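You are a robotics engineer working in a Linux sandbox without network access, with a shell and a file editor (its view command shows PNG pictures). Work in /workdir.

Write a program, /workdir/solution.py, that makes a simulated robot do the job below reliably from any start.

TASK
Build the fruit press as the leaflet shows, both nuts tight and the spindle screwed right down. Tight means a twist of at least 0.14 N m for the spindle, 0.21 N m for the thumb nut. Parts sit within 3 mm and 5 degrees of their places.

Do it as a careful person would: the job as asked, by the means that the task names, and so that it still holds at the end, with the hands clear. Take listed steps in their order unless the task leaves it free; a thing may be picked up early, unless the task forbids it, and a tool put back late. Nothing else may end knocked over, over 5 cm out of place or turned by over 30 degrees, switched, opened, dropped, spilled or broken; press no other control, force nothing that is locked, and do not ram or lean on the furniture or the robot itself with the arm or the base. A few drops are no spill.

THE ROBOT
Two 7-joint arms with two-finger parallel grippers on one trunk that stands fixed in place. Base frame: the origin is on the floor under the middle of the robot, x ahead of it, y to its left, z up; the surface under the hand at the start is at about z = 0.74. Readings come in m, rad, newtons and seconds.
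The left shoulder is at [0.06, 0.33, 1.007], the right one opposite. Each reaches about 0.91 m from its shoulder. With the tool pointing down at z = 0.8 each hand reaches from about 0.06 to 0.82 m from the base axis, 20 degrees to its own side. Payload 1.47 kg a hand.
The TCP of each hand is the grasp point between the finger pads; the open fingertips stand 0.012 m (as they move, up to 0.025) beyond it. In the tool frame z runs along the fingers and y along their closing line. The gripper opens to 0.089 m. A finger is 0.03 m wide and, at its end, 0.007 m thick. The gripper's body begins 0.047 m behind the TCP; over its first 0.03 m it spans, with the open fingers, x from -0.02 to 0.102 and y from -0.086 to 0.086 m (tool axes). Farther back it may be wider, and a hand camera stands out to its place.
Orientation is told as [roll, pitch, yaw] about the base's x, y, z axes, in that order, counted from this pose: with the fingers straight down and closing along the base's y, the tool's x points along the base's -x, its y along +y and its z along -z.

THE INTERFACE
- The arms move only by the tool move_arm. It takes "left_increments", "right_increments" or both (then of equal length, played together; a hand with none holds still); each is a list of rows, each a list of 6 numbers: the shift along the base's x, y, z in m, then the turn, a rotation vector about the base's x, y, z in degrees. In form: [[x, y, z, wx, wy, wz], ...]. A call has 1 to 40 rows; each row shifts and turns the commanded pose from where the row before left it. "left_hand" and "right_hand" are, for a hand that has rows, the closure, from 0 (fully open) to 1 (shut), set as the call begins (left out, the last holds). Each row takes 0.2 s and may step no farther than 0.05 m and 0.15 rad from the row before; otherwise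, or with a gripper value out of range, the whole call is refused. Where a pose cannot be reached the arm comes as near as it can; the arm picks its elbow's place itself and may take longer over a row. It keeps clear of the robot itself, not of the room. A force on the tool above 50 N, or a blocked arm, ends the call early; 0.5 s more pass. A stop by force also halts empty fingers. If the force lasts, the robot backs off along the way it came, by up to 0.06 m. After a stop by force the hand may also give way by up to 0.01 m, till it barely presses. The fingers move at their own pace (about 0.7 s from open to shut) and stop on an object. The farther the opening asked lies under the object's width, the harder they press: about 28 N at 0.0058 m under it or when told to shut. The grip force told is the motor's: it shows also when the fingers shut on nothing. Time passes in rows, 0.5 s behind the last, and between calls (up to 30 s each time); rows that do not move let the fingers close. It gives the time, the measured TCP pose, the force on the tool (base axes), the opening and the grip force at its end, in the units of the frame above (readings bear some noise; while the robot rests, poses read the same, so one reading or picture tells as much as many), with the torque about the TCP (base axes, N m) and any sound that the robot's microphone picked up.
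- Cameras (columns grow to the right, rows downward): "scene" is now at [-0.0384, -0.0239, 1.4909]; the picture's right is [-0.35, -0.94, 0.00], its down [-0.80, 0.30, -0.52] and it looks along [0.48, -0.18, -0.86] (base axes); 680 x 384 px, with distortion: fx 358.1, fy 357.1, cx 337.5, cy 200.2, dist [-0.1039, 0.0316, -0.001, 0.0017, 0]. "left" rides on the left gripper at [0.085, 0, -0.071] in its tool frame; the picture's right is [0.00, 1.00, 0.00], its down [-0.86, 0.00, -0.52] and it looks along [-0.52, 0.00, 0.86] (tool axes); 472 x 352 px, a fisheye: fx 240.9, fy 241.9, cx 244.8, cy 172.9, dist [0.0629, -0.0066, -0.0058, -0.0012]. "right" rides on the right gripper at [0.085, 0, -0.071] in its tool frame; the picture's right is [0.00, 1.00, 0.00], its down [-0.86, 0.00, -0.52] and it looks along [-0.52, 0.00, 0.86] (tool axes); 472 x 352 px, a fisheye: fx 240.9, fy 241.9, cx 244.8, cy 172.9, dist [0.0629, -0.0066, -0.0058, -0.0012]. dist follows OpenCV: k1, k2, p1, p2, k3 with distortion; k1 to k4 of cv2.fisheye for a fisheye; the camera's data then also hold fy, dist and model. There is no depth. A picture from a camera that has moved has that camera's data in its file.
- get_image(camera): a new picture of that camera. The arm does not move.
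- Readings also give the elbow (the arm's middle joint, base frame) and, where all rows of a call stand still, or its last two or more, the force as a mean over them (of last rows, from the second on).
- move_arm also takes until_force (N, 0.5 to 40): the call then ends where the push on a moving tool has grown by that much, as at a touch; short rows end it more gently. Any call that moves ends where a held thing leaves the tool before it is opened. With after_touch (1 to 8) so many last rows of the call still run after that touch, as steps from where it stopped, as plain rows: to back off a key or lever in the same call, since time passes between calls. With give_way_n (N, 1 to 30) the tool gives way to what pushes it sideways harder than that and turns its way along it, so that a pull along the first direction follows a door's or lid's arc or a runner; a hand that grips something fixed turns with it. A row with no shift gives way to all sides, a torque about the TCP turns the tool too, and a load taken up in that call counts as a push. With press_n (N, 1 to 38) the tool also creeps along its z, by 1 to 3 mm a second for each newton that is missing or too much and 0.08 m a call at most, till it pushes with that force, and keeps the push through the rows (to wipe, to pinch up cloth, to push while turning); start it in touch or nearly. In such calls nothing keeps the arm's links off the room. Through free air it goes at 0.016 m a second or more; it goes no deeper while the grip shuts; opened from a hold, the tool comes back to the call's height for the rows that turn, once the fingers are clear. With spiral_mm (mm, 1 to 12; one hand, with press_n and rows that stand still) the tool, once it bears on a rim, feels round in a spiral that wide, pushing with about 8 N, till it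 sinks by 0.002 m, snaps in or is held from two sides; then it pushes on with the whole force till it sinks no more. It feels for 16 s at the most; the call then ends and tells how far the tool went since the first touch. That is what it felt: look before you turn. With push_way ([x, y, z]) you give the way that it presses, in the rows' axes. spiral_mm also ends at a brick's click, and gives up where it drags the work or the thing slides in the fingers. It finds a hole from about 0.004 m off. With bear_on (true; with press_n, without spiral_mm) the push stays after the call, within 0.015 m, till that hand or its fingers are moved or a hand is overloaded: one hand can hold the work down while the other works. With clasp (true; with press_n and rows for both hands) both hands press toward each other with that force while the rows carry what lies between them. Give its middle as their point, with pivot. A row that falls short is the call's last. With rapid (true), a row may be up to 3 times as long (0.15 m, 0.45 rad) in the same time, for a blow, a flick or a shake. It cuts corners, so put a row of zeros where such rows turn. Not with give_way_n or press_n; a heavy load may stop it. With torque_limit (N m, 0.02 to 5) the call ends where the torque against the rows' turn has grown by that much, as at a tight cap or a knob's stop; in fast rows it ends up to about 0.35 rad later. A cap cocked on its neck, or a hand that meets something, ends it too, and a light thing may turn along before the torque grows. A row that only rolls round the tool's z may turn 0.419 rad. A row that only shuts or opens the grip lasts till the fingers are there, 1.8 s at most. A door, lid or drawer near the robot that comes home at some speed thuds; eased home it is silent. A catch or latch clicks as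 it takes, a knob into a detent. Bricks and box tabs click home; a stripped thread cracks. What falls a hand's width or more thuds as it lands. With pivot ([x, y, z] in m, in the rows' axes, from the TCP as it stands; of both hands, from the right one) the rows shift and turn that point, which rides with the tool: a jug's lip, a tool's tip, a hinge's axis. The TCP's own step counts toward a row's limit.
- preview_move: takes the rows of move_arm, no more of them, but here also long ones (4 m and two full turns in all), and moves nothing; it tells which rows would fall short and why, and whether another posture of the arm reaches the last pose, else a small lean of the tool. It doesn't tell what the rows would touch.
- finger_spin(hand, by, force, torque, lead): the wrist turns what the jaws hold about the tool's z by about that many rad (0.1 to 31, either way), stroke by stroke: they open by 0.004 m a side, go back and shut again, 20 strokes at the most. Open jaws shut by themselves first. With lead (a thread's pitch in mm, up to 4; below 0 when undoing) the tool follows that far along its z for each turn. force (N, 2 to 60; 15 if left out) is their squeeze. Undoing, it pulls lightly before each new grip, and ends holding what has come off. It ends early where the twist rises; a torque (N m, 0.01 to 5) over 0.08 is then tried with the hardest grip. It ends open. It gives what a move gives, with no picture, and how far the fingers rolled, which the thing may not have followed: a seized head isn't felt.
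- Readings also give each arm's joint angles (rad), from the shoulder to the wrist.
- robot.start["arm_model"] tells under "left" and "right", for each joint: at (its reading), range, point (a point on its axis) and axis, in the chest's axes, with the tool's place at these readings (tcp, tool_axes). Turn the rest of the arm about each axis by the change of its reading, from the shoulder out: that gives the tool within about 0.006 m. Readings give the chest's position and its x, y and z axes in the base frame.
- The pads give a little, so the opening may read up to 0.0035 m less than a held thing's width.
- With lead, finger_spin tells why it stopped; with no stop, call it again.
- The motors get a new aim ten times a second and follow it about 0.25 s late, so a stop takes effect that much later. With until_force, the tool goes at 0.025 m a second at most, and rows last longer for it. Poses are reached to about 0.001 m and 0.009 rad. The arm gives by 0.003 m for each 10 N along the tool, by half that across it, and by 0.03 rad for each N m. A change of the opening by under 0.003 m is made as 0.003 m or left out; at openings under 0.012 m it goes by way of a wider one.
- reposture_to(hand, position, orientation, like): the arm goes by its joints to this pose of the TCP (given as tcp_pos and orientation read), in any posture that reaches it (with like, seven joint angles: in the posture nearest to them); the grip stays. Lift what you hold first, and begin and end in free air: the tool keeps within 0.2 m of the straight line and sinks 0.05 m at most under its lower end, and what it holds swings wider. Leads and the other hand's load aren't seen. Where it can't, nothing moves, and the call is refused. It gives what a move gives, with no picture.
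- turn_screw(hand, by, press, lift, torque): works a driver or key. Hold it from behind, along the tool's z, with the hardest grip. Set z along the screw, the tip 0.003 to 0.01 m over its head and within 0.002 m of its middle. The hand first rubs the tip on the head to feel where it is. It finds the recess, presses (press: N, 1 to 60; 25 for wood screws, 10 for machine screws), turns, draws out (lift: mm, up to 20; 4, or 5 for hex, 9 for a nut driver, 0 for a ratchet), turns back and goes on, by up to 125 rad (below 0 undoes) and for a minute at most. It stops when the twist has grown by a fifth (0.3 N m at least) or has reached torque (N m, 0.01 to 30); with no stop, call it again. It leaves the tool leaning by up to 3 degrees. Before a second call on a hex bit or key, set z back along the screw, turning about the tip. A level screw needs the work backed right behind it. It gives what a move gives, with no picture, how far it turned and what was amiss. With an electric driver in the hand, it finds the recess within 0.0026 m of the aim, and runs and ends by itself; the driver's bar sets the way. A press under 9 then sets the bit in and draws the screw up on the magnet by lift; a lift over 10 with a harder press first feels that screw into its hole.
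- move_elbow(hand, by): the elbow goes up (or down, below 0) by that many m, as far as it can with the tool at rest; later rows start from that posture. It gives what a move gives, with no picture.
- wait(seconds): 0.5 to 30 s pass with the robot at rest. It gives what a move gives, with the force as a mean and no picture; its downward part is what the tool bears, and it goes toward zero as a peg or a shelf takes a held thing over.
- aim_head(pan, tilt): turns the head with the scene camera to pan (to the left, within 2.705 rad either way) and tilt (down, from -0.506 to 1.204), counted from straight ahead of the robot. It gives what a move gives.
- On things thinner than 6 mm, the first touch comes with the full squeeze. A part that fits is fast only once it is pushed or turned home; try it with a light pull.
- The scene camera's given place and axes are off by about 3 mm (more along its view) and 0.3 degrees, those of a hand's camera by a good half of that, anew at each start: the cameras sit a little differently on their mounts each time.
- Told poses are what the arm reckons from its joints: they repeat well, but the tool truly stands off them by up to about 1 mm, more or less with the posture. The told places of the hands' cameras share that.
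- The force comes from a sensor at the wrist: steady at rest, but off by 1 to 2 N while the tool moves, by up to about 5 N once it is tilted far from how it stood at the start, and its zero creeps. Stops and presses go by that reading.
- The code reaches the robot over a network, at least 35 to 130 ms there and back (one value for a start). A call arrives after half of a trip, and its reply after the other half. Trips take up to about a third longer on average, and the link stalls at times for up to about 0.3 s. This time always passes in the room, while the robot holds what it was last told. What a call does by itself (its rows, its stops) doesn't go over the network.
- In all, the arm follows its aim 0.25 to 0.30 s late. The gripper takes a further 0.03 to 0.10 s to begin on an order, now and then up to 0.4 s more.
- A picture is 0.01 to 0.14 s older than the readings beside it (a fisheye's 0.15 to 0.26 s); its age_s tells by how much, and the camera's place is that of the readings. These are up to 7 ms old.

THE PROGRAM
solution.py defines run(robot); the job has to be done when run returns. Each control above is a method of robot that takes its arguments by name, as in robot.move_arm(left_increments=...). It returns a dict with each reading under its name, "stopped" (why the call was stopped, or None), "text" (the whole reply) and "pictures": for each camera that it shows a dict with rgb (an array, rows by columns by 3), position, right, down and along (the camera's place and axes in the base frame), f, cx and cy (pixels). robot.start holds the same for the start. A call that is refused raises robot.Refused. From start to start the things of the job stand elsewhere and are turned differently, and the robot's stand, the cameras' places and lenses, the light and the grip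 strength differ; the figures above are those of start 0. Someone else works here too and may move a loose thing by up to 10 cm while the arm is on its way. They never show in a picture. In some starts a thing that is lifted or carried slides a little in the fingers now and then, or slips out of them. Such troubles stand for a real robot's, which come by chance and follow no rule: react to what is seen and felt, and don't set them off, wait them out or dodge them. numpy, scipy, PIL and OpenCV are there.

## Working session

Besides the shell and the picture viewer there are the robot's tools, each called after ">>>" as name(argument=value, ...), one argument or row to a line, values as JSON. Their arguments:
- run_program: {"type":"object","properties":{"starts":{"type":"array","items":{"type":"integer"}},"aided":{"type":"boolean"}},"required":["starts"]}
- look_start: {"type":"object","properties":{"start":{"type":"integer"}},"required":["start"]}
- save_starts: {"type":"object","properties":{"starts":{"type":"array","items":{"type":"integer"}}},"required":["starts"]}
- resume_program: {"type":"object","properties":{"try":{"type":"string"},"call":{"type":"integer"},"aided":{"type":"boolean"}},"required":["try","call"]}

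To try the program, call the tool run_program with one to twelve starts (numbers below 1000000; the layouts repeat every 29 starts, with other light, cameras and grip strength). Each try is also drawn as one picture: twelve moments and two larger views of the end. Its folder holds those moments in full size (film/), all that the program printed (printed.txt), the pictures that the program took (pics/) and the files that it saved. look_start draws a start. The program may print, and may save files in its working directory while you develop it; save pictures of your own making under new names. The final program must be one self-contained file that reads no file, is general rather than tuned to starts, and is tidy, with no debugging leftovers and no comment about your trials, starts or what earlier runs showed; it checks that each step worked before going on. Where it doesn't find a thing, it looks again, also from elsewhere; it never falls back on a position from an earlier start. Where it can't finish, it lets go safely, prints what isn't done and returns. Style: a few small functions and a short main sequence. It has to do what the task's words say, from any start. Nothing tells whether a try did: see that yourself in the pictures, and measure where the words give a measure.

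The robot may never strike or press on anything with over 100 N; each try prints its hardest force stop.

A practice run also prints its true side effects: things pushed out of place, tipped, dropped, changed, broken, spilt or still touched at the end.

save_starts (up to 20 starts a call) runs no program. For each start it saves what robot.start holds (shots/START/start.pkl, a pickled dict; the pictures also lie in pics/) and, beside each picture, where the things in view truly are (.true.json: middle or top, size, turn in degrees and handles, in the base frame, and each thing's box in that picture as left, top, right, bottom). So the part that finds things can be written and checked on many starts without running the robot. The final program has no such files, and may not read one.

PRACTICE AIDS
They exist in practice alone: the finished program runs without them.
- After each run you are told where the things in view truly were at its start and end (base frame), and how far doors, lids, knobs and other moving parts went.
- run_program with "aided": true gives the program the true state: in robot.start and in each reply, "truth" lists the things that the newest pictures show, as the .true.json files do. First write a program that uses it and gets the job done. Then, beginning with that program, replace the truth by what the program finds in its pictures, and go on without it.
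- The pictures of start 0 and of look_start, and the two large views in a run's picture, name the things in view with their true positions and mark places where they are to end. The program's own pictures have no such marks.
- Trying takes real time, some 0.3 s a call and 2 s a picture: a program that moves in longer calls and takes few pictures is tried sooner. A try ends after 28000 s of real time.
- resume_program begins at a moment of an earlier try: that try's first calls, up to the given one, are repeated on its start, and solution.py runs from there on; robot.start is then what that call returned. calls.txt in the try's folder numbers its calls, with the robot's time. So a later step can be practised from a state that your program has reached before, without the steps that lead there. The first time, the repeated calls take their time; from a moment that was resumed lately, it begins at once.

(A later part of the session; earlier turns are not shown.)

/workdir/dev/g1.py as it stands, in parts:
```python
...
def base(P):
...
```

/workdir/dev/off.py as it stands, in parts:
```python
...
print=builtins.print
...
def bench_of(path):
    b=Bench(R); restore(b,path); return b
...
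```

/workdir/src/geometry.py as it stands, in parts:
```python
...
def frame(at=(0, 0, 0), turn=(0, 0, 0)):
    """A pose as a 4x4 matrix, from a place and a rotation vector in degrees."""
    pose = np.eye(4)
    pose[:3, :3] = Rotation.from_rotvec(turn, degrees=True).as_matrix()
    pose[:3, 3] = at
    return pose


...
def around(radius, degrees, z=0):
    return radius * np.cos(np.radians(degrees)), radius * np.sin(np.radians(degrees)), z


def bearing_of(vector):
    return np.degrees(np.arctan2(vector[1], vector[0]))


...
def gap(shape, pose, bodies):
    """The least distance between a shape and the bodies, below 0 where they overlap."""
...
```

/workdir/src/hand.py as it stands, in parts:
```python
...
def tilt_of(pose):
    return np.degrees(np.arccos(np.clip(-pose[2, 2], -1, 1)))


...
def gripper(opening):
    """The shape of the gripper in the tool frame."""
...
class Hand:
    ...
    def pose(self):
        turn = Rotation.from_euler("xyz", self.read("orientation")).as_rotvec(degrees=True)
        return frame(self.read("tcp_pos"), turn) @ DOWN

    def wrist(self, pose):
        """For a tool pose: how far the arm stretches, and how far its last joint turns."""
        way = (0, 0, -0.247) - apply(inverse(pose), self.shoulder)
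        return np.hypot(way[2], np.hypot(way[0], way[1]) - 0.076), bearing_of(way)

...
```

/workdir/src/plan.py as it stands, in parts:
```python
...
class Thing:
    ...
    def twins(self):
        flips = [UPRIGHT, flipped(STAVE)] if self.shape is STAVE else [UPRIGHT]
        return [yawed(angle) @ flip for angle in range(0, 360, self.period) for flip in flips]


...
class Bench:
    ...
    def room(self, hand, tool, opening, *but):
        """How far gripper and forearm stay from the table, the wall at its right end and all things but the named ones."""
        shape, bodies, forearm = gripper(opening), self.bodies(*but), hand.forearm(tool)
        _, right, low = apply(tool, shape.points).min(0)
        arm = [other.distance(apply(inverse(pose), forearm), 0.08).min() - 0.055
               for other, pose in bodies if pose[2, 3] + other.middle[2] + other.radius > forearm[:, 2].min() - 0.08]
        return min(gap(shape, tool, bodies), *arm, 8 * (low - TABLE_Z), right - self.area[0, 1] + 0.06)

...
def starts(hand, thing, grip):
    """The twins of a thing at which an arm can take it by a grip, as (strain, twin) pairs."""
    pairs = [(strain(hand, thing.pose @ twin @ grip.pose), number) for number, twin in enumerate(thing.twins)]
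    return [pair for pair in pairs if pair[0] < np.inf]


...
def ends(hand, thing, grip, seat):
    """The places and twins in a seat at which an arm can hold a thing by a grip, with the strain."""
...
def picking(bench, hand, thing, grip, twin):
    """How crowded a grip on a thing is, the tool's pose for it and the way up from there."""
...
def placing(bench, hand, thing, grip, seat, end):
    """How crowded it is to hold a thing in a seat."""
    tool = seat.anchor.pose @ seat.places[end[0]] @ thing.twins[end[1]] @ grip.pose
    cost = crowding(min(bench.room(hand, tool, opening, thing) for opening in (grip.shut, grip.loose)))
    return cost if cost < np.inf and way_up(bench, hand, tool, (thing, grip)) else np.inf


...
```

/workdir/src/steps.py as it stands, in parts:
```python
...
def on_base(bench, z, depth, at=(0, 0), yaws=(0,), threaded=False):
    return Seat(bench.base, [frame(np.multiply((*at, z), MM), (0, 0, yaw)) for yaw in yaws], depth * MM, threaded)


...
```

```bash
cd /workdir; cat src/geometry.py src/parts.py src/hand.py
```

```text
import contextlib
import copy
import dataclasses
import functools
import itertools

import cv2
import numpy as np
from scipy.spatial.transform import Rotation

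MM = 0.001


class Trouble(Exception):
    """A step did not go as it should."""


# ---------------------------------------------------------------- frames and shapes

def frame(at=(0, 0, 0), turn=(0, 0, 0)):
    """A pose as a 4x4 matrix, from a place and a rotation vector in degrees."""
    pose = np.eye(4)
    pose[:3, :3] = Rotation.from_rotvec(turn, degrees=True).as_matrix()
    pose[:3, 3] = at
    return pose


def yawed(degrees):
    return frame(turn=(0, 0, degrees))


def shifted(pose, x=0.0, y=0.0, z=0.0):
    return frame((x, y, z)) @ pose


def inverse(pose):
    return np.linalg.inv(pose)


def apply(pose, points):
    return np.asarray(points) @ pose[:3, :3].T + pose[:3, 3]


def turn_of(pose):
    return Rotation.from_matrix(pose[:3, :3]).as_rotvec(degrees=True)


def around(radius, degrees, z=0):
    return radius * np.cos(np.radians(degrees)), radius * np.sin(np.radians(degrees)), z


def bearing_of(vector):
    return np.degrees(np.arctan2(vector[1], vector[0]))


def wrapped(degrees):
    return (degrees + 180) % 360 - 180


def apart(one, other):
    return np.linalg.norm(one[:3, 3] - other[:3, 3])


def both(make):
    return [make(-1), make(1)]


class Solid:
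    """A box or a rod, or a hole of that form, within a part. Sizes and places are in mm."""

    def __init__(self, size, heights, at=(0, 0, 0), turn=(0, 0, 0), hole=False, seen=True):
        self.round, self.hole, self.seen = np.isscalar(size), hole, seen
        self.half = np.r_[np.broadcast_to(size, 2), heights[1] - heights[0]] * MM / 2
        self.pose = frame(np.multiply(at, MM), turn) @ frame((0, 0, np.mean(heights) * MM))
        self.back = inverse(self.pose)

    def distance(self, points):
        over = np.abs(self.back[:3, :3] @ points.T + self.back[:3, 3:])
        over = [np.hypot(*over[:2]), over[2]] if self.round else over
        over = over - self.half[int(self.round):, None]
        return np.sqrt((np.maximum(over, 0) ** 2).sum(0)) + np.minimum(over.max(0), 0)

    def edges(self, eye, step):
        """Points along the edges and the outline seen from the eye, and their directions."""
        points, ways, lines = [], [], []
        if self.round:
            radius, height = self.half[1:]
            angle = np.linspace(0, 2 * np.pi, max(12, round(6.3 * radius / step)), endpoint=False)
            for z in (-height, height):
                points.append(np.c_[radius * np.cos(angle), radius * np.sin(angle), 0 * angle + z])
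                ways.append(np.c_[-np.sin(angle), np.cos(angle), 0 * angle])
            x, y, _ = apply(self.back, eye)
            spread = np.degrees(np.arccos(radius / max(radius, np.hypot(x, y))))
            if not self.hole:
                lines = both(lambda s: (around(radius, bearing_of((x, y)) + s * spread), 2))
        else:
            for axis, a, b in itertools.product(range(3), (-1, 1), (-1, 1)):
                lines.append((np.roll([0, a, b], axis) * self.half, axis))
        for middle, axis in lines:
            count = max(1, round(2 * self.half[axis] / step))
            along = (2 * np.arange(count) + 1 - count) / (count + 0.5) * self.half[axis]
            points.append(middle + np.outer(along, np.eye(3)[axis]))
            ways.append(np.tile(np.eye(3)[axis], (count, 1)))
        return apply(self.pose, np.vstack(points)), np.vstack(ways) @ self.pose[:3, :3].T


class Shape:
    """Solids and holes, taken in their order. `points` lie along all of its edges."""

    def __init__(self, *solids):
        self.solids = solids
        points = np.vstack([solid.edges(eye, 4 * MM)[0] for solid in solids for eye in np.diag((9, 9, 0))[:1 + solid.round]])
        self.low, self.high = points.min(0), points.max(0)
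        self.middle = (self.low + self.high) / 2
        self.radius = np.linalg.norm(points - self.middle, axis=1).max()
        self.points = points[np.abs(self.distance(points)) < 0.2 * MM]

    def distance(self, points, horizon=0.02):
        """The signed distance of points from the shape, up to a horizon."""
        near = np.all((points > self.low - horizon) & (points < self.high + horizon), -1)
        result, close = np.full(near.shape, float(horizon)), points[near]
        gaps = result[near]
        for solid in self.solids if len(close) else ():
            own = solid.distance(close)
            gaps = np.maximum(gaps, -own) if solid.hole else np.minimum(gaps, own)
        result[near] = gaps
        return result

    def edges(self, eye, step):
        points, ways = map(np.vstack, zip(*(solid.edges(eye, step) for solid in self.solids if solid.seen)))
        real = np.abs(self.distance(points)) < 0.2 * MM
        return points[real], ways[real]


def hidden(eye, points, bodies):
    """Which points lie behind one of the bodies, given as (shape, pose) pairs."""
    length = np.linalg.norm(eye - points, axis=1, keepdims=True)
    steps = np.c_[np.arange(1, 30, 2) * MM + 0 * length, 0.032 + np.linspace(0, 1, 70) * (length - 0.07)]
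    rays = points[:, None] + (steps / length)[..., None] * (eye - points)[:, None]
    behind = np.zeros(len(points), bool)
    for shape, pose in bodies:
        behind[~behind] = shape.distance(apply(inverse(pose), rays[~behind]), 0).min(1) < -0.2 * MM
    return behind


def gap(shape, pose, bodies):
    """The least distance between a shape and the bodies, below 0 where they overlap."""
    least, places = 0.02, inverse(pose) @ np.reshape([place for _, place in bodies], (-1, 4, 4))
    middles = np.reshape([apply(place, other.middle) for (other, _), place in zip(bodies, places)], (-1, 3))
    for (other, _), place, distance in zip(bodies, places, shape.distance(middles, 0.4)):
        if distance < other.radius + least:
            horizon = max(least, 0)
            least = min(least, other.distance(apply(inverse(place), shape.points), horizon).min(),
                        shape.distance(apply(place, other.points), horizon).min())
    return least


# ---------------------------------------------------------------- the kit

TABLE_Z = 0.74
BASE = Shape(*both(lambda s: Solid((100, 40), (0, 7), (0, s * 94, 0))),
             *both(lambda s: Solid((40, 24), (7, 32), (0, s * 100, 0))),
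             Solid((30, 22), (28, 37), (-101, 0, 0), seen=False),
             Solid(176, (30, 46)), Solid(168, (34, 47), hole=True),
             Solid(136, (34, 50)), Solid(90, (34, 50), hole=True),
             *[Solid((12.6, 22.6), (34, 50), around(55, a), (0, 0, a), hole=True) for a in range(0, 360, 30)],
             *both(lambda s: Solid(14, (32, 184), (0, s * 100, 0))),
             *both(lambda s: Solid(7, (184, 214), (0, s * 100, 0))))
PLATE = Shape(Solid(87.5, (0, 14.5)), Solid(24, (14, 42)))
BLOCK = Shape(Solid(44, (0, 131)), Solid(25, (-1, 29), hole=True, seen=False))
SOCKET = Shape(Solid(25, (-0.5, 0)))
STAVE_SIZES = ((22, 12), (3, 107)), ((19, 9), (0, 110))
STAVE = Shape(*[Solid(*sizes) for sizes in STAVE_SIZES])
LUGS = both(lambda s: Solid((20, 14), (2, 18), (s * 74, 0, 0)))
BLACK_HOOP = Shape(*LUGS, Solid(134, (0, 18)), Solid(126, (0, 18), hole=True), Solid(126, (-30, 50), hole=True, seen=False))
RED_HOOP = Shape(*LUGS, Solid(132, (0, 21)), Solid(126, (0, 18), hole=True), Solid(100, (17, 21), hole=True),
                 Solid(100, (-30, 50), hole=True, seen=False))
BAR = Shape(Solid((232, 32), (0, 16)), Solid(14.5, (0, 16), hole=True),
            *both(lambda s: Solid(8.4, (0, 16), (s * 100, 0, 0), hole=True)))
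NUT = Shape(Solid(18, (0, 6), seen=False), Solid(18, (0, 0.1)), Solid(28, (6, 18)), Solid(8, (0, 18), hole=True))
SPINDLE = Shape(Solid(13.2, (0, 48)), Solid(24.3, (47.5, 66)), Solid(20.5, (47.5, 68)),
                Solid(13.6, (-45, 45), (0, 0, 57.5), (0, 90, 0)))
HOLDER = Shape(Solid((70, 60), (0, 30)), Solid(15, (4, 30), hole=True))
POCKETS = [frame((x * MM, y * MM, 6 * MM)) for x in range(-85, 86, 34) for y in (-36, 36)]
RACK = Shape(Solid((223, 118), (0, 17)), *[Solid((23, 13), (0, 11), p[:3, 3] / MM, hole=True) for p in POCKETS])
LEAFLET = Shape(Solid((60, 450), (0, 370), (26, 0, -15), (0, 30, 0)))


def flipped(shape):
    """The turn that stands a shape on its head."""
    return frame((0, 0, shape.low[2] + shape.high[2]), (180, 0, 0))


def resting(shape, tilt, roll=0, z=0):
    """A shape rolled about its z and tipped over, its middle over the origin and its lowest point at z mm."""
    pose = frame(turn=(tilt, 0, 0)) @ frame(-shape.middle, (0, 0, roll))
    return shifted(pose, z=z * MM - apply(pose, shape.points)[:, 2].min())


FALLEN_BLOCK = [resting(BLOCK, tilt) for tilt in (90, 75)]
FALLEN_NUT = [resting(NUT, tilt) for tilt in (180, 90, 50)]
FALLEN_STAVE = [resting(STAVE, tilt, roll, z) for tilt, z in ((90, 0), (90, 18), (77, 0), (66, 0)) for roll in (0, 90)]
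FALLEN_STAVE += [resting(STAVE, tilt, 0, z) for tilt, z in ((0, 6), (0, 18), (13, 6), (50, 15))]
LYING_SPINDLE = [frame((0, 0, 12.5 * MM), (-84, 0, 0)) @ frame((0, 0, -58 * MM), (0, 0, roll)) for roll in (-6, 6)]

# Bounds of redness, blueness and brightness, counted from the table's.
RED = (0.3, 3), (-0.6, 1), (-3, 1)
HANDLE = (0.22, 3), (-0.8, 0.2), (-3, 1)
BLACK = (-1, -0.08), (0.08, 2), (-3, -0.2)
STEEL = (-1, -0.08), (0.12, 2), (-0.3, 3)
PAPER = (-1, -0.08), (0.12, 2), (0.2, 3)
BRASS = (-0.05, 0.3), (-3, -0.3), (-1, 3)
DARK_WOOD = (0.06, 0.3), (-0.45, -0.06), (-1, 0.4)
PALE_WOOD = (0, 0.25), (-0.45, -0.06), (-0.3, 1)
BRIGHT_WOOD = (-0.05, 0.08), (-0.35, -0.04), (0.12, 1)


# ---------------------------------------------------------------- the hands

FULL_OPENING = 88.8 * MM
FULL_STRETCH = 0.637
DOWN = frame(turn=(0, 180, 0))
STILL = [0.0] * 6


def aimed(at, bearing=0.0, lean=0.0):
    """A tool pose, fingers down, its camera side toward a bearing and leaning to that side."""
    return frame(at, (0, 0, bearing + 180)) @ frame(turn=(0, -lean, 0)) @ DOWN


def backed(pose, distance):
    return pose @ frame((0, 0, -distance))


def tilt_of(pose):
    return np.degrees(np.arccos(np.clip(-pose[2, 2], -1, 1)))


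def finger_reach(opening):
    """How far the fingertips stand beyond the TCP."""
    return np.sqrt(0.055 ** 2 - (opening / 2 - 0.009) ** 2) - 0.030


@functools.cache
def gripper(opening):
    """The shape of the gripper in the tool frame."""
    half, tip = opening / MM / 2, finger_reach(opening) / MM
    solids = [Solid((40, 110), (-65, -46)), Solid((56, 124), (-95, -65)), Solid((74, 110), (-150, -95)),
              Solid(84, (-250, -150)), Solid((30, 36), (-135, -88), (-45, 0, 0)),
              Solid((32, 30), (-95, -62), (86, 0, 0)), Solid((50, 14), (-125, -95), (55, 0, 0))]
    for width, thickness, start, end in ((30, 7, 40, 0), (18, 14.5, 36, 6), (28, 19, 48, 36),
                                         (22, 27, 55, 48), (22, 43, 85, 55)):
        solids += both(lambda s: Solid((width, thickness), (tip - start, tip - end), (0, s * (half + thickness / 2), 0)))
    return Shape(*solids)


class Hand:
    """One arm with its gripper and camera. `latest` holds the robot's newest readings."""

    def __init__(self, robot, side, latest):
        self.robot, self.side, self.latest = robot, side, latest
        self.sign = 1 if side == "left" else -1
        self.shoulder = np.array([0.06, self.sign * 0.33, 1.007])
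        self.mount = self.base = self.held = None

    def call(self, control, **arguments):
        try:
            reply = getattr(self.robot, control)(**arguments)
        except self.robot.Refused as refusal:
            raise Trouble(f"{control} was refused: {refusal}") from refusal
        self.latest.update(reply)
        return reply

    def read(self, name):
        return np.array(self.latest[f"{self.side}_{name}"])

    @property
    def pose(self):
        turn = Rotation.from_euler("xyz", self.read("orientation")).as_rotvec(degrees=True)
        return frame(self.read("tcp_pos"), turn) @ DOWN

    def wrist(self, pose):
        """For a tool pose: how far the arm stretches, and how far its last joint turns."""
        way = (0, 0, -0.247) - apply(inverse(pose), self.shoulder)
        return np.hypot(way[2], np.hypot(way[0], way[1]) - 0.076), bearing_of(way)

    def forearm(self, pose):
        """For a tool pose: points along the forearm from the wrist on, with the elbow up."""
        stretch, twist = self.wrist(pose)
        wrist = apply(pose, around(-0.076, twist, -0.247))
        elbow = (wrist + self.shoulder) / 2 + (0, 0, np.sqrt(max(0, 0.325 ** 2 - stretch ** 2 / 4)))
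        return np.linspace(wrist, elbow, 8)[:5]

    def contorted(self):
        joints = self.read("joint angles")
        return abs(joints[2]) > 0.7 or abs(joints[6]) > 2.7

    def within_reach(self, pose):
        """The pose, drawn toward the shoulder as far as the arm's length demands."""
        inward = (self.shoulder - apply(pose, (0, 0, -0.247))) * (1, 1, 0)
        for _ in range(4):
            pose = frame(inward / np.linalg.norm(inward) * max(0, self.wrist(pose)[0] - FULL_STRETCH)) @ pose
        return pose

    def split(self, pose):
        """A pose as radius and heading from the shoulder, height, swing from the vertical and twist."""
        axis, way = np.cross((0, 0, -1), pose[:3, 2]), pose[:3, 3] - self.shoulder
        swing = axis / (np.linalg.norm(axis) + 1e-12) * tilt_of(pose)
        natural = bearing_of(apply(pose, (0, 0, -0.247)) - self.shoulder) + self.wrist(pose)[1]
        twist = natural + wrapped(bearing_of((frame(turn=-swing) @ pose)[:3, 0]) - natural)
        return np.r_[np.hypot(*way[:2]), bearing_of(way), pose[2, 3], swing, twist]

    def rows(self, poses, step, turn):
        """The increments that lead from where the tool is through the poses, in arcs about the shoulder."""
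        path = [self.pose]
        for pose in poses:
            start, end = self.split(path[-1]), self.split(pose)
            change = np.abs(end - start)
            length = np.linalg.norm(change[:3] * (1, np.radians(max(start[0], end[0])), 1))
            count = int(max(length / step, (np.linalg.norm(change[3:6]) + change[6]) / turn)) + 1
            for state in np.linspace(start, end, count + 1)[1:]:
                at = self.shoulder * (1, 1, 0) + around(*state[:3])
                path.append(self.within_reach(frame(at, state[3:6]) @ aimed((0, 0, 0), state[6])))
        rows = [np.r_[(b - a)[:3, 3], turn_of(b @ inverse(a))] for a, b in zip(path, path[1:])]
        parts = [int(np.linalg.norm(row[:3]) / (1.03 * step + MM / 4)) + 1 for row in rows]
        return [(row / count).tolist() for row, count in zip(rows, parts) for _ in range(count)]

    def play(self, rows, opening=None, **options):
        """Run rows. Returns why they were stopped, if they were."""
        if opening is not None:
            options[f"{self.side}_hand"] = float(np.clip(1 - opening / FULL_OPENING, 0, 1))
        for first in range(0, len(rows), 40):
            reply = self.call("move_arm", **{f"{self.side}_increments": rows[first:first + 40]}, **options)
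            if any("out of reach" in key for key in reply):
                raise Trouble(f"the {self.side} arm fell short")
            if reply["stopped"]:
                return reply["stopped"]
        return None

    def move(self, *poses, pace=1.0, opening=None):
        """Move through free air and come to rest."""
        stopped = self.play(self.rows(poses, 0.048 * pace, 8.4 * pace) + [STILL], opening, rapid=pace > 1)
        if stopped:
            raise Trouble(stopped)

    def line_up(self, pose, points):
        """Move to a pose so closely that points, which ride with the tool there, are in their places."""
        for _ in range(4):
            self.move(pose)
            if np.abs(apply(self.pose @ inverse(pose), points) - points)[..., :2].max() < 0.3 * MM:
                return

    def creep(self, *poses, force, step=5 * MM):
        """Move slowly till a touch. Returns how far short of the last pose that was."""
        self.play(self.rows(poses, step, 2), until_force=force)
        return apart(self.pose, poses[-1])

    def feel_in(self):
        """Press down and feel round in a spiral for the hole."""
        self.play([STILL] * 2, press_n=9, spiral_mm=3.5, push_way=[0, 0, -1])

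    def grip(self, opening):
        self.play([STILL], opening)
        return float(self.read("grip_width"))

    def reposture(self, pose):
        """Go to a pose with the elbow up and the wrist mid-range."""
        heading, twist = np.radians(self.split(pose)[[1, 6]])
        with contextlib.suppress(Trouble):
            self.call("reposture_to", hand=self.side, position=pose[:3, 3].tolist(),
                      orientation=Rotation.from_matrix((pose @ DOWN)[:3, :3]).as_euler("xyz").tolist(),
                      like=[-self.sign * heading, 0, 0, 1.8, 0, 1.0, self.sign * (twist - heading)])

    def look(self):
        picture = self.call("get_image", camera=self.side)["pictures"][self.side]
        mount = np.eye(4) if self.mount is None else self.mount
        return View(picture, mount, [(gripper(round(max(0, self.read("grip_width") - 1.5 * MM), 3)), self.pose)])
```

```bash
cd /workdir; cat src/vision.py src/search.py src/look.py; cat dev/off.py dev/build.sh dev/hooks.py dev/tail.py
```

```text
# ---------------------------------------------------------------- pictures

def table_grid(low, high, step):
    xs, ys = np.meshgrid(np.arange(low[0], high[0], step), np.arange(low[1], high[1], step), indexing="ij")
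    return np.stack([xs, ys, 0 * xs + TABLE_Z], -1)


class View:
    """A picture with its camera. `blockers` are the (shape, pose) pairs that ride in front of it."""

    def __init__(self, picture, mount, blockers):
        self.lens, self.mount, self.blockers, self.tool = picture, mount, blockers, blockers[0][1]
        self.told = frame(picture["position"])
        axes = np.array([picture[name] for name in ("right", "down", "along")]).T
        self.told[:3, :3] = Rotation.from_matrix(axes).as_matrix()
        self.image = cv2.GaussianBlur(picture["rgb"].astype(np.float32), (0, 0), 0.6)
        self.images = [self.image]
        red, green, blue = np.moveaxis(np.log(self.image + 6), -1, 0)
        self.tones = np.stack([red - green, blue - green, green], -1)
        pixels = self.project(table_grid((0.25, -0.75), (0.85, 0.4), 0.01))
        self.tones -= np.median(self.sample(pixels, self.tones)[self.sample(pixels, self.clear()) > 0.5], 0)

    @property
    def pose(self):
        return self.told @ self.mount

    def project(self, points, camera=None):
        x, y, z = np.moveaxis(apply(inverse(self.pose if camera is None else camera), points), -1, 0)
        radius = np.hypot(x, y) + 1e-9
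        angle = np.minimum(np.arctan2(radius, z), 1.3)
        scale = angle * np.polyval([*self.lens["dist"][::-1], 1], angle ** 2) / radius
        return np.stack([self.lens["cx"] + self.lens["f"] * x * scale, self.lens["cy"] + self.lens["fy"] * y * scale], -1)

    def inside(self, pixels, margin=6):
        return np.all((pixels > margin) & (pixels < np.subtract(self.image.shape[1::-1], margin)), -1)

    def sample(self, pixels, image):
        return cv2.remap(image, pixels.astype(np.float32), None, cv2.INTER_LINEAR, borderMode=cv2.BORDER_CONSTANT)

    def clear(self, others=()):
        """A mask of the pixels that show neither the hand nor one of the other bodies."""
        mask = np.pad(np.ones(np.subtract(self.image.shape[:2], 8), np.float32), 4)
        for shape, pose in [*self.blockers, *others]:
            for solid in [solid for solid in shape.solids if solid.distance(apply(inverse(pose), [self.pose[:3, 3]])) > 0.03]:
                pixels = self.project(apply(pose, solid.edges(np.ones(3), 5 * MM)[0]))
                if not solid.hole and self.inside(pixels).any():
                    cv2.fillConvexPoly(mask, cv2.convexHull(np.int32(pixels[self.inside(pixels, -40)] + 0.5)), 0)
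        return cv2.erode(mask, np.ones((3, 3)))

    def outline(self, shape, pose, others, step):
        """The edge points of a shape that this picture should show, in the shape's own frame."""
        eye = self.pose[:3, 3]
        points, ways = shape.edges(apply(inverse(pose), eye), step)
        keep = self.inside(self.project(apply(pose, points)))
        keep[keep] = ~hidden(eye, apply(pose, points[keep]), [(shape, pose), *self.blockers, *others])
        return points[keep], ways[keep]

    def nearest_edges(self, pixels, normals, reach):
        """For each pixel, how far along its normal an edge lies in all images, and how clear it is."""
        offsets = np.arange(-reach - 1, reach + 1.1, 0.5)
        line = pixels[:, None] + offsets[:, None] * normals[:, None]
        along = normals[:, None, ::-1] * (1, -1)
        profile = np.mean([[self.sample(line + side * along, image) for image in self.images] for side in (-1.2, 0, 1.2)], 0)
        slopes = np.linalg.norm(profile[:, :, 2:] - profile[:, :, :-2], axis=-1) / (profile.mean((2, 3))[..., None] + 30)
        slope = 1 / np.mean(1 / (slopes + 1e-4), 0)
        before, here, after = slope[:, :-2], slope[:, 1:-1], slope[:, 2:]
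        peaks = np.where((here >= before) & (here > after), here, 0)
        best = np.argmax(np.sqrt(peaks) * np.exp(-(offsets[2:-2] / reach) ** 2), axis=1)
        before, here, after, peak = (a[np.arange(len(best)), best] for a in (before, here, after, peaks))
        between = np.clip(0.25 * (before - after) / np.minimum(before - 2 * here + after, -1e-6), -0.25, 0.25)
        return offsets[2:-2][best] + between, np.clip((peak - 0.02) / 0.06, 0, 1)


def adjust(views, shape, model, spread, others, start, reaches):
    """Find the values for which model(view, values), a pose and a camera, lays a shape's edges on
    those in the pictures. Returns them and how well the edges that fix them show, from 0 to 1."""
    values, step = np.array(start, float), np.linalg.norm(shape.high - shape.low) / 70
    outlines = [(view, *view.outline(shape, model(view, values)[0], others, step)) for view in views]
    outlines = [outline for outline in outlines if len(outline[1]) > 5]
    if not outlines:
        return values, 0.0

    def pixels_of(view, points, change=0):
        pose, camera = model(view, values + change)
        return view.project(apply(pose, points), camera)

    for reach in reaches:
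        rows = []
        for view, points, ways in outlines:
            pixels = pixels_of(view, points)
            normals = (pixels_of(view, points + ways * step) - pixels)[:, ::-1] * (1, -1)
            spacing = np.linalg.norm(normals, axis=1, keepdims=True) + 1e-9
            normals /= spacing
            slopes = [((pixels_of(view, points, change / 100) - pixels) * normals).sum(1) * 100 for change in np.diag(spread)]
            rows.append(np.column_stack([*view.nearest_edges(pixels, normals, reach), np.minimum(spacing, 2), *slopes]))
        gaps, clarity, share, slopes = np.split(np.vstack(rows), [1, 2, 3], axis=1)
        change, so_far, prior = np.zeros((len(spread), 1)), (values / np.maximum(spread, 1e-9))[:, None], np.eye(len(spread))
        for _ in range(6):
            weighted = slopes * share * clarity / (1 + ((gaps - slopes @ change) / (0.3 * reach)) ** 2)
            change = np.linalg.solve(weighted.T @ slopes + prior, weighted.T @ gaps - so_far)
        values = values + change[:, 0] * spread
    leverage = (share * slopes @ np.linalg.inv(slopes.T @ (share * slopes) + prior) * slopes).sum(1, keepdims=True)
    return values, float(np.average(clarity * np.exp(-(gaps - slopes @ change) ** 2), weights=leverage))


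def nudged(pose, values, pivot):
    """A pose shifted (mm) and turned (degrees) in the axes of a pivot."""
    return pivot @ frame(values[:3] * MM, values[3:6]) @ inverse(pivot) @ pose


def fit(views, shape, pose, others, spread, pivot=np.eye(4), starts=((0,) * 6,), reaches=(4, 3, 2, 1.5, 1.5)):
    """The pose near the given one that matches the pictures best, and how well it does. `spread` tells how
    far it may be off along and about the axes of the pivot, a frame within the shape."""
    pivot = pose @ pivot
    tries = [adjust(views, shape, lambda view, v: (nudged(pose, v, pivot), view.pose), spread, others, start, reaches)
             for start in starts]
    values, match = max(tries, key=lambda found: found[1] + 0.06 * (found is tries[0]))
    return nudged(pose, values, pivot), match


def top_view(views, masks, grid, colour):
    """Likeness to a colour and the edges' doubled direction on a level grid, over all views."""
    (low, high), likeness, edges, total = np.reshape(colour, (-1, 1, 1, 3, 2)).transpose(4, 0, 1, 2, 3), 0, 0, 0.02
    for view, mask in zip(views, masks):
        pixels, way = view.project(grid), view.pose[:3, 3] - grid
        weight = view.sample(pixels, mask) * (0.1 * way[..., 2] / np.linalg.norm(way, axis=-1) ** 3) ** 1.5
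        tones = view.sample(pixels, view.tones)
        down, across = np.gradient(tones * (1.5, 1.5, 1), axis=(0, 1))
        square = ((down + 1j * across) ** 2).sum(-1)
        likeness += weight * np.clip(np.minimum(tones - low, high - tones) / (0.06, 0.08, 0.2) + 0.5, 0, 1).prod(-1).max(0)
        edges += weight * square / (np.abs(square) + 0.05 ** 2)
        total += weight
    return likeness / total, edges / total


def stencils(shape, rest, step):
    """For each level of a shape seen from above: its height, where its colour and its edges lie."""
    sky = np.array([0, 0, 99.0])
    points, ways = shape.edges(apply(inverse(rest), sky), step / 2)
    points, ways = apply(rest, points), ways @ rest[:3, :3].T
    lifted = apply(inverse(rest), points[:, None] + np.outer(np.arange(3, 40, 3) * MM, (0, 0, 1)))
    top = (np.abs(ways[:, 2]) < 0.7) & (shape.distance(lifted)[:, 0] > 0.15 * MM) & (shape.distance(lifted).min(1) > 0)
    points, ways = points[top], ways[top]
    span = int(np.hypot(*points[:, :2].T).max() / step) + 6
    patch = table_grid((-span * step,) * 2, ((span + 0.5) * step,) * 2, step) * (1, 1, 0)
    levels, found = np.round(points[:, 2] / (7 * MM)), []
    for level in [level for level in set(levels) if np.mean(levels == level) > 0.05]:
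        here, height = levels == level, points[levels == level, 2].mean()
        below, above = (shape.distance(apply(inverse(rest), patch + (0, 0, height + z))) for z in (-MM, 12 * MM))
        edges = np.zeros(below.shape, complex)
        np.add.at(edges, tuple((points[here, :2] / step + span).round().astype(int).T), -(ways[here] @ (1, -1j, 0)) ** 2)
        inner, outer = (below < 0) & (above > 0), (below > 3 * MM) & (below < 9 * MM)
        found.append((height, here.mean() * (inner / max(1, inner.sum()) - outer / outer.sum()), edges / len(points)))
    return found


def search(views, shape, colour, rest, yaws, low, high, others=(), count=3, step=2 * MM):
    """The poses on the table where a shape's colour and edges show best, with their scores."""
    grid, masks = table_grid(low, high, step), [view.clear(others) for view in views]
    scores = np.zeros((len(yaws), *grid.shape[:2]), np.float32)
    for height, paint, rim in stencils(shape, rest, step):
        likeness, edges = top_view(views, masks, grid + (0, 0, height), colour)
        for score, yaw in zip(scores, yaws):
            turn = cv2.getRotationMatrix2D((len(rim) // 2,) * 2, float(yaw), 1)
            turned = rim * np.exp(-2j * np.radians(yaw))
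            for layer, kernel in ((likeness, paint / 2), (edges.real, turned.real), (edges.imag, -turned.imag)):
                kernel = cv2.warpAffine(np.float32(kernel), turn, kernel.shape)
                score += cv2.filter2D(np.float32(layer), -1, kernel, borderType=cv2.BORDER_CONSTANT)
    best, turn, found = scores.max(0), scores.argmax(0), []
    for _ in range(count):
        at = np.unravel_index(best.argmax(), best.shape)
        found.append((float(best[at]), frame(grid[at], (0, 0, yaws[turn[at]])) @ rest))
        best[np.linalg.norm(grid - grid[at], axis=-1) < 0.02] = -1
    return found


def leaflet_foot(views, low, high, step=4 * MM):
    """The middle of the edge that the leaflet stands on, facing away from the robot."""
    grid = table_grid(low, high, step)
    paper = top_view(views, [view.clear() for view in views], grid, PAPER)[0] > 0.5
    blobs = cv2.findContours(np.uint8(paper), cv2.RETR_EXTERNAL, cv2.CHAIN_APPROX_NONE)[0]
    corners = cv2.approxPolyDP(cv2.convexHull(max(blobs, key=cv2.contourArea)), 3, True)[:, 0]
    corners = grid[corners[:, 1], corners[:, 0]]
    sides = [(a, b) for a, b in zip(corners, np.roll(corners, 1, 0)) if abs(a[1] - b[1]) > 0.15]
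    a, b = sorted(min(sides, key=lambda side: side[0][0] + side[1][0]), key=lambda corner: corner[1])
    return frame((a + b) / 2, (0, 0, bearing_of(b - a) - 90))


# ---------------------------------------------------------------- looking about

STATIONS = (0.36, 45), (0.60, 42), (0.56, 8), (0.56, -26), (0.34, -38), (0.30, 2)


def rise(bench, hand, load=None, height=0.0):
    """The poses that take a hand straight up, above everything and to a height."""
    foot = hand.pose
    heights = np.linspace(0, max(bench.sky(foot, load)[2, 3], height) - foot[2, 3], 5)[1:]
    return [shifted(foot, z=z) for z in heights if z > MM]


def travel(bench, hand, pose, load=None, opening=None):
    """Up, across above everything, and down to a pose."""
    if hand is not bench.busy:
        park(bench)
    height = max(bench.sky(end, load)[2, 3] for end in (hand.pose, pose))
    if not load and (hand is not bench.busy or hand.contorted()):
        height += 0.05
        hand.move(*rise(bench, hand, height=height))
        hand.reposture(hand.within_reach(shifted(pose, z=height - pose[2, 3])))
    bench.busy = hand
    down = [hand.within_reach(shifted(pose, z=z)) for z in np.linspace(height - pose[2, 3], 0, 4)]
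    hand.move(*rise(bench, hand, load, height), *down, pace=1 if load else 1.5, opening=opening)


def park(bench):
    hand = bench.busy
    with contextlib.suppress(Trouble):
        hand.move(*rise(bench, hand, height=bench.sky(hand.pose)[2, 3] + 0.05))
    hand.reposture(aimed((0.24, hand.sign * 0.63, 1.1), hand.sign * 60))


def look_at(bench, hand, target, turn=0, lean=-18):
    """A view of a point from above everything, turned and leaning as far as the arm allows."""
    for share in (1, 0.7, 0.4, 0):
        tool = aimed((0, 0, 0), bearing_of(target - hand.shoulder) + share * turn, share * lean)
        sight, camera = apply(tool, (-0.31, 0, 0.95)), apply(tool, (0.085, 0, -0.071))
        height = bench.sky(tool)[2, 3] + 0.01
        pose = hand.within_reach(frame(target - camera + sight * (height + camera[2] - target[2]) / sight[2]) @ tool)
        if strain(hand, pose) < np.inf and bench.room(hand, pose, FULL_OPENING) > 15 * MM:
            travel(bench, hand, pose, opening=FULL_OPENING)
            break
    return hand.look()


def look_around(bench, hand, target):
    return [look_at(bench, hand, target, turn, lean) for turn, lean in ((0, -25), (-80, 0), (80, 0))]


def sweep(bench, turn=0):
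    hand, views = bench.right, []
    for radius, heading in STATIONS:
        pose = aimed(hand.shoulder * (1, 1, 0) + around(radius, heading, 1.07), heading + turn, -18)
        travel(bench, hand, pose, opening=FULL_OPENING)
        views.append(hand.look())
    return views


def calibrate(bench, hand):
    """Learn how the hand's camera truly sits, and where the base stands as this arm reckons it."""
    base = bench.base
    views = [look_at(bench, hand, apply(base.pose, (0, 0, 0.05)), turn, lean)
             for turn, lean in ((0, -18), (-85, -10), (-85, -35), (0, 10), (85, -35), (85, -10))]
    pose = shifted(base.pose, z=TABLE_Z - base.pose[2, 3])
    for _ in range(2):
        mount, guess = views[0].mount, pose
        values, match = adjust(views, BASE, lambda view, v: (nudged(guess, v, guess), view.told @ nudged(mount, v[6:], np.eye(4))),
                               (5, 5, 0.7, 0, 0, 2, 2, 2, 3, 0.3, 0.3, 0.3), bench.bodies(base), np.zeros(12), (6, 4, 3, 2, 1.5, 1.5))
        pose, hand.mount = nudged(guess, values, guess), nudged(mount, values[6:], np.eye(4))
        for view in views:
            view.mount = hand.mount
    log("calibrated", hand.side, match, hand.mount[:3, 3] / MM, turn_of(hand.mount), pose[:3, 3], turn_of(pose))
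    hand.base = pose


def refit(bench, thing, views, pose, spread):
    """Fit a resting thing from a guess of its pose, with a spread along and about the robot's axes."""
    shape, others = bench.looks(thing)
    pose, match = fit(views, shape, pose, others, spread, inverse(pose) @ frame((pose @ thing.middle)[:3, 3]), reaches=(6, 4, 3, 2, 1.5, 1.5))
    sunk = max(TABLE_Z - apply(pose, shape.points)[:, 2].min(), min(-gap(shape, pose, others), 2.5 * MM), 0) if spread[2] else 0
    return shifted(pose, z=sunk), match


def sightings(bench, thing, views, near=None):
    """Where a thing seems to be, near a point or anywhere, as (score, pose) pairs, the likeliest first."""
    (shape, others), found = bench.looks(thing), []
    area = bench.area if near is None else np.clip(near[:2] + np.c_[[-1, 1]] * (0.12 + 1.7 * shape.radius), *bench.area)
    kin = [body for body in others if body[0] is shape]
    masked = kin if shape is STAVE else [body for body in others if body[0] is not HOLDER]
    for rest in thing.rests:
        round_, extent = thing.period < 90 and abs(rest[2, 2]) > 0.999, np.abs(apply(rest, shape.points)[:, :2]).max()
        yaws = [0] if round_ else np.arange(0, thing.period if rest is UPRIGHT else 360, np.degrees(5 * MM / extent))
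        spread = (3, 3, 0, 0, 0, 3 * (not round_)) if rest is UPRIGHT or round_ else (3, 3, 4, 5, 5, 5) if shape is STAVE else (3, 3, 2, 3, 3, 3)
        for score, guess in search(views, shape, thing.colour, rest, yaws, *area, masked, count=2):
            pose, match = refit(bench, thing, views, guess, spread)
            found.append((min(score, 1) + match - (gap(shape, pose, kin) < -3.5 * MM), pose, score, match))
    found.sort(key=lambda sighting: -sighting[0])
    log("found", thing.name, *(f"{s:.2f}+{m:.2f} {(p @ thing.middle)[:3, 3] * 1000} t{180 - tilt_of(p):.0f}" for _, p, s, m in found[:2]))
    return [sighting[:2] for sighting in found]


def survey(bench):
    views = sweep(bench)
    bench.leaflet.pose = leaflet_foot(views, (0.45, -0.92), (1.3, 0.5))
    bench.base.pose = sightings(bench, bench.base, views)[0][1]
    calibrate(bench, bench.right)
    bench.base.pose = bench.right.base
    for view in views:
        view.mount = bench.right.mount
    for thing in bench.things[2:]:
        if thing not in bench.staves:
            bench.put(thing, sightings(bench, thing, views)[0][1])
    save(bench, "survey")


def socket_down(bench, pose):
    """The block's pose, or that with its ends swapped: whichever lays its socket where the pictures show one."""
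    hand, poses, views = bench.right, (pose, pose @ flipped(BLOCK)), []
    for end in poses:
        turn = wrapped(bearing_of(-end[:3, 2]) - bearing_of(end[:3, 3] - hand.shoulder))
        views += [look_at(bench, hand, end[:3, 3], turn * (tilt_of(end) > 45), 20)] if tilt_of(end) < 135 else []
    matches = [fit(views, SOCKET, end, [(BLOCK, end), *bench.bodies(bench.block)], (1.5, 1.5, 2, 0, 0, 0))[1] for end in poses]
    log("socket", *matches)
    return poses[np.argmax([match or 0.4 for match in matches])]


def locate(bench, thing, near):
    """Find a thing, first near a point and then anywhere on the table."""

    def hints():
        yield near
        for turn in (0, 70):
            yield from ((pose @ thing.middle)[:3, 3] for _, pose in sightings(bench, thing, sweep(bench, turn))[:3])

    hand, enough = bench.right, 1.35 if thing.shape is STAVE else 1
    for hint in hints():
        views = [look_at(bench, hand, hint)]
        score, pose = sightings(bench, thing, views, hint)[0]
        if bench.mishaps or score < 1.3 or tilt_of(pose) < 179.9 or np.linalg.norm((pose[:3, 3] - hint)[:2]) > 0.03:
            views += look_around(bench, hand, (pose @ thing.middle)[:3, 3] if score > enough else hint)
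            score, pose = sightings(bench, thing, views, hint)[0]
        if score > enough:
            return bench.put(thing, socket_down(bench, pose) if thing is bench.block and len(views) > 1 else pose)
    raise Trouble(f"the {thing.name} is nowhere to be seen")
import sys; sys.path.insert(0,'/workdir')
import solution as S
from solution import *
import builtins, glob
print=builtins.print
S.print=lambda *a,**k: builtins.print(*a)
class R: start={}
def bench_of(path):
    b=Bench(R); restore(b,path); return b
def sim(b,things,seat,verbose=True):
    out=[]
    for _ in range(4):
        t=time.time(); 
        try: p=next_leg(b,things,seat)
        except Trouble: return None,out+['NONE %.0fs'%(time.time()-t)]
        out.append(desc(p)+' w%.0f'%(p.grip.width*1000)+(' ->%s %s'%(p.seat.anchor.name,p.goal[:2,3]) if p.seat is not seat else '')+' %.1fs'%(time.time()-t)); p.thing.pose=p.goal; b.busy=p.hand
        if p.seat is seat: return p.thing,out
        things=[p.thing]
def whole(b,only=None):
    def one(things,seat,tag):
        th,out=sim(b,things,seat)
        if th is None: things[0].pose=seat.anchor.pose@seat.places[0]
        if only is None or len(out)>1 or th is None or things[0].name in only: print('  ',things[0].name,tag,' || '.join(out))
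        return th or things[0]
    one([b.plate],on_base(b,34,16),''); one([b.block],on_base(b,48,28),'')
    loose=list(b.staves)
    for a in (0, 30, 90, 270, 60, 330, 300, 120, 150, 180, 210, 240):
        ch=loose if a>30 else [s for s in loose if b.staves.index(s) in (2,3,8,9)]
        loose.remove(one(ch,on_base(b,34,16,around(55,a)[:2],[a+90]),a))
    one([b.black_hoop],on_base(b,50,94),''); one([b.red_hoop],on_base(b,126,18),''); one([b.bar],on_base(b,184,30,yaws=[90]),'')
    one([b.nuts[0]],on_base(b,208,6,(0,-100)),''); one([b.nuts[1]],on_base(b,208,6,(0,100)),'')
    one([b.spindle],on_base(b,198,2,yaws=range(0,180,20)),'')
if __name__=='__main__':
    for r in sys.argv[2:]:
        print(r); whole(bench_of(r+'/state_survey.pkl'),None if sys.argv[1]=='all' else sys.argv[1].split(','))
cd /workdir; cat src/geometry.py src/parts.py src/vision.py src/search.py src/hand.py src/plan.py src/look.py src/steps.py dev/hooks.py ${1:-src/main.py} dev/tail.py > solution.py; python -c "import ast;ast.parse(open('solution.py').read())"


import pickle, sys, time, traceback, os
np.set_printoptions(precision=2, suppress=True, linewidth=200)
DEV = dict(n=0, views=0, clock=0, fits=[])
def print(*a, flush=False):
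    with open('log.txt', 'a') as f: f.write(' '.join(map(str, a)) + '\n')
def log(*a):
    def f(x):
        if isinstance(x, (float, np.floating)): return '%.2f' % x
        if isinstance(x, np.ndarray) and x.size == 3 and 0.5 < abs(x[2]) < 1.3 and 0.1 < x[0] < 1.2 and abs(x[2]-0.9)<0.3 and abs(x[1])<1 and a[0] in ('found','calibrated'): return str((x*1000).round(1))
        return str(x)
    print('%4d %5.0fs' % (DEV['n'], DEV['clock']), *map(f, a), flush=True)
def desc(p):
    g=p.grip.pose; tip=apply(g,(0,0,finger_reach(p.grip.width)))*1000
    lean=np.degrees(np.arcsin(-g[2,0]))
    return '%s x%.0f z%.0f lean%.0f c%.1f tw%.0f/%.0f st%.2f'%(p.hand.side[0],tip[0],tip[2]-15*abs(g[2,0]),lean,p.grip.cost,p.hand.wrist(p.pick)[1],p.hand.wrist(p.goal@g)[1],p.hand.wrist(p.pick)[0])
_call = Hand.call
def call(self, control, **k):
    DEV['n'] += 1
    r = _call(self, control, **k)
    DEV['clock'] = r.get('clock', DEV['clock'])
    with open('trace.txt', 'a') as f:
        s = self.side
        kk = {a: (len(b) if a.endswith('increments') else b) for a, b in k.items() if a not in ('like',)}
        f.write(f"{DEV['n']} {DEV['clock']:.1f} {control} {kk} -> {r.get(s+'_tcp_pos')} O{r.get(s+'_orientation')} F{r.get(s+'_contact_force')} M{r.get(s+'_moment')} w{r.get(s+'_grip_width')} q{r.get(s+'_joint angles')} {r.get('stopped') or ''} {[(a,b) for a,b in r.items() if not a.startswith(('left_','right_','chest','head','clock','text','pictures','stopped','truth'))]}\n")
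    return r
Hand.call = call
_look = Hand.look
def look(self):
    v = _look(self); v.n = DEV['n']; v.tool = self.pose
    os.makedirs('v', exist_ok=True)
    pickle.dump(dict(pic=v.lens, mount=v.mount, tool=self.pose, width=float(self.read('grip_width')), truth=self.latest.get('truth')), open(f'v/{v.n}.pkl', 'wb'))
    return v
Hand.look = look
SHAPES = {id(v): k for k, v in list(globals().items()) if isinstance(v, Shape)}
_fit = fit
def fit(views, shape, pose, others=(), *a, **k):
    out = _fit(views, shape, pose, others, *a, **k)
    with open('fits.pkl', 'ab') as f:
        pickle.dump(dict(views=[v.n for v in views], mount=views[0].mount, nimg=len(views[0].images), shape=SHAPES.get(id(shape),'RACK'), guess=pose, pose=out[0], match=out[1], a=a, k=k,
                         others=[(SHAPES.get(id(s)), p) for s, p in others if id(s) in SHAPES]), f)
    return out
def save(bench, tag, **extra):
    pickle.dump(dict(poses=[t.pose for t in bench.things], mounts=[h.mount for h in bench.hands], busy=bench.busy.side, n=DEV['n'], **extra), open(f'state_{tag}.pkl', 'wb'))
    log('SAVED', tag)
def restore(bench, path):
    s = pickle.load(open('/workdir/runs/' + path, 'rb'))
    for t, p in zip(bench.things, s['poses']): t.pose = p
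    for h, m in zip(bench.hands, s['mounts']): h.mount = m
    bench.busy = getattr(bench, s['busy']); DEV['n'] = s['n']
    return s
def extras(r): return [l for l in r['text'].split('\n') if not l.startswith(('left_','chest','head','clock','right_el','right_joint a','right_tcp','right_ori','right_mean','right_grip','right_cont','right joints'))]


def true_gap(hand, thing, pose, here):
    mid = (hand.pose @ inverse(here) @ pose @ thing.middle)[:3, 3]
    t = [t for t in hand.latest.get('truth') or [] if thing.name.split()[-1] in t['name']]
    if not t: return ''
    t = min(t, key=lambda t: np.linalg.norm(t['centre'] - mid))
    return 'TRUE %s tilt %s/%.1f' % (pose[:3, :3].T @ (t['centre'] - mid) * 1000, t.get('tilt'), 180 - tilt_of(pose))


_run = run
def run(robot):
    try: _run(robot)
    except BaseException as e:
        print(traceback.format_exc()); sys.stdout.write('CRASH %r\n' % e)
```

```bash
cd /workdir; sh dev/build.sh; cat > /tmp/t7.py <<'EOF'
import sys; sys.path.insert(0,'/workdir/dev')
from off import *
b=bench_of(sys.argv[1]+'/state_survey.pkl')
# put everything in place
b.plate.pose=b.base.pose@frame((0,0,.034)); b.block.pose=b.base.pose@frame((0,0,.048))
for s,a in zip(b.staves,range(0,360,30)): s.pose=b.base.pose@frame(around(.055,a,.034),(0,0,a+90))
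b.black_hoop.pose=b.base.pose@frame((0,0,.05)); b.red_hoop.pose=b.base.pose@frame((0,0,.126)); b.bar.pose=b.base.pose@frame((0,0,.184),(0,0,90))
b.nuts[0].pose=b.base.pose@frame((0,-.1,.2)); b.nuts[1].pose=b.base.pose@frame((0,.1,.2))
seat=on_base(b,198,2,yaws=range(0,180,20))
sp=b.spindle
print('spindle',sp.pose[:3,3],sp.pose[:3,2],'holder',b.holder.pose[:3,3],bearing_of(b.holder.pose[:3,0]),'base',b.base.pose[:3,3], 'rack', b.rack.pose[:3,3])
for h in b.hands:
  for i,g in enumerate(sp.grips):
    for c,tw in starts(h,sp,g):
        tool=sp.pose@sp.twins[tw]@g.pose
        cr,t,l=picking(b,h,sp,g,tw)
        e=[placing(b,h,sp,g,seat,en) for _,en in ends(h,sp,g,seat)]
        print(h.side,i,'w%.0f'%(g.width*1000),'strain %.1f'%c,'pick',cr,'room %.1f %.1f'%(1000*b.room(h,tool,g.shut-.003,sp),1000*b.room(h,tool,g.wide,sp)),'self %.1f'%(1000*gap(gripper(g.wide),tool,[(sp.shape,sp.pose)])),'tilt %.0f st %.2f tw %.0f'%(tilt_of(tool),*h.wrist(tool)),'seat',min(e,default=None))
EOF
cd /tmp; python -u /tmp/t7.py 026_start26; ls /workdir/runs/026_start26 | head -30
```

```text
spindle [ 0.32 -0.48  0.75] [0.98 0.19 0.05] holder [ 0.33 -0.43  0.74] 108.51160801301351 base [ 0.46 -0.27  0.74] rack [ 0.57 -0.03  0.74]
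right 1 w14 strain 0.1 pick inf room -6.1 -13.3 self 5.5 tilt 32 st 0.37 tw 29 seat 0.4863589877730836
right 2 w14 strain 0.1 pick inf room -5.7 -13.2 self 4.3 tilt 23 st 0.34 tw 30 seat 0.031223230218848305
right 3 w14 strain 0.0 pick inf room -6.7 -13.3 self 7.4 tilt 3 st 0.25 tw 36 seat None
right 4 w14 strain 0.0 pick inf room -5.1 -13.9 self 1.9 tilt 3 st 0.26 tw 35 seat None
right 5 w14 strain 0.1 pick inf room -4.7 -13.1 self 5.6 tilt 33 st 0.38 tw 34 seat 0.4863589877730903
right 6 w14 strain 0.1 pick inf room -4.5 -13.1 self 4.3 tilt 24 st 0.35 tw 34 seat 0.031223230218848777
right 7 w14 strain 0.0 pick inf room -6.2 -14.0 self 7.4 tilt 7 st 0.27 tw 41 seat None
right 8 w14 strain 0.0 pick inf room -4.6 -13.5 self 1.8 tilt 7 st 0.28 tw 39 seat None
right 9 w14 strain 0.2 pick inf room -10.5 -26.8 self 5.7 tilt 35 st 0.40 tw 38 seat 0.48635898777312137
right 10 w14 strain 0.1 pick inf room -8.4 -24.7 self 4.2 tilt 27 st 0.37 tw 39 seat 0.031223230218846196
right 11 w14 strain 0.0 pick inf room -12.3 -28.5 self 7.4 tilt 14 st 0.29 tw 44 seat None
right 12 w14 strain 0.0 pick inf room -7.8 -24.0 self 1.9 tilt 14 st 0.30 tw 43 seat None
right 13 w14 strain 0.6 pick inf room -6.1 -13.3 self 5.5 tilt 32 st 0.37 tw -151 seat 0.4863589877730895
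right 14 w14 strain 0.6 pick inf room -5.7 -13.2 self 4.3 tilt 23 st 0.34 tw -150 seat 0.03122323021884511
right 15 w14 strain 0.4 pick inf room -6.7 -13.3 self 7.4 tilt 3 st 0.25 tw -144 seat None
right 16 w14 strain 0.4 pick inf room -5.1 -13.9 self 1.9 tilt 3 st 0.26 tw -145 seat None
right 17 w14 strain 0.6 pick inf room -4.7 -13.1 self 5.6 tilt 33 st 0.38 tw -146 seat 0.4863589877730793
right 18 w14 strain 0.5 pick inf room -4.5 -13.1 self 4.3 tilt 24 st 0.35 tw -146 seat 0.031223230218848104
right 19 w14 strain 0.4 pick inf room -6.2 -14.0 self 7.4 tilt 7 st 0.27 tw -139 seat None
right 20 w14 strain 0.4 pick inf room -4.6 -13.5 self 1.8 tilt 7 st 0.28 tw -141 seat None
right 21 w14 strain 0.5 pick inf room -10.5 -26.8 self 5.7 tilt 35 st 0.40 tw -142 seat 0.48635898777310604
right 22 w14 strain 0.5 pick inf room -8.4 -24.7 self 4.2 tilt 27 st 0.37 tw -141 seat 0.0312232302188464
right 23 w14 strain 0.3 pick inf room -12.3 -28.5 self 7.4 tilt 14 st 0.29 tw -136 seat None
right 24 w14 strain 0.4 pick inf room -7.8 -24.0 self 1.9 tilt 14 st 0.30 tw -137 seat None
right 25 w14 strain 0.3 pick inf room -12.1 -13.1 self 7.2 tilt 12 st 0.22 tw -69 seat None
right 26 w14 strain 0.4 pick inf room -12.4 -13.5 self 5.4 tilt 25 st 0.31 tw 133 seat None
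right 27 w14 strain 0.0 pick inf room -12.2 -12.9 self 7.2 tilt 7 st 0.26 tw -55 seat None
right 28 w14 strain 0.2 pick inf room -12.2 -12.9 self 7.2 tilt 7 st 0.26 tw 125 seat None
right 29 w14 strain 0.1 pick inf room -12.4 -13.5 self 5.4 tilt 25 st 0.31 tw -47 seat None
right 30 w14 strain 0.4 pick inf room -12.1 -13.1 self 7.2 tilt 12 st 0.22 tw 111 seat None
right 31 w14 strain 0.0 pick inf room 0.5 -1.8 self 5.3 tilt 12 st 0.25 tw -59 seat None
right 32 w14 strain 0.4 pick inf room -25.6 -27.9 self 7.2 tilt 25 st 0.36 tw 140 seat None
right 33 w14 strain 0.0 pick inf room -10.3 -12.6 self 7.1 tilt 7 st 0.30 tw -47 seat None
right 34 w14 strain 0.3 pick inf room -10.3 -12.6 self 7.1 tilt 7 st 0.30 tw 133 seat None
right 35 w14 strain 0.1 pick inf room -25.6 -27.9 self 7.2 tilt 25 st 0.36 tw -40 seat None
right 36 w14 strain 0.2 pick inf room 0.5 -1.8 self 5.3 tilt 12 st 0.25 tw 121 seat None
calls.txt
film
film.png
fits.pkl
log.txt
pics
printed.txt
solution.py
state_black_hoop.pkl
state_block.pkl
state_crossbar.pkl
state_plate.pkl
state_red_hoop.pkl
state_staves.pkl
state_survey.pkl
state_thumb_nut.pkl
trace.txt
v
```

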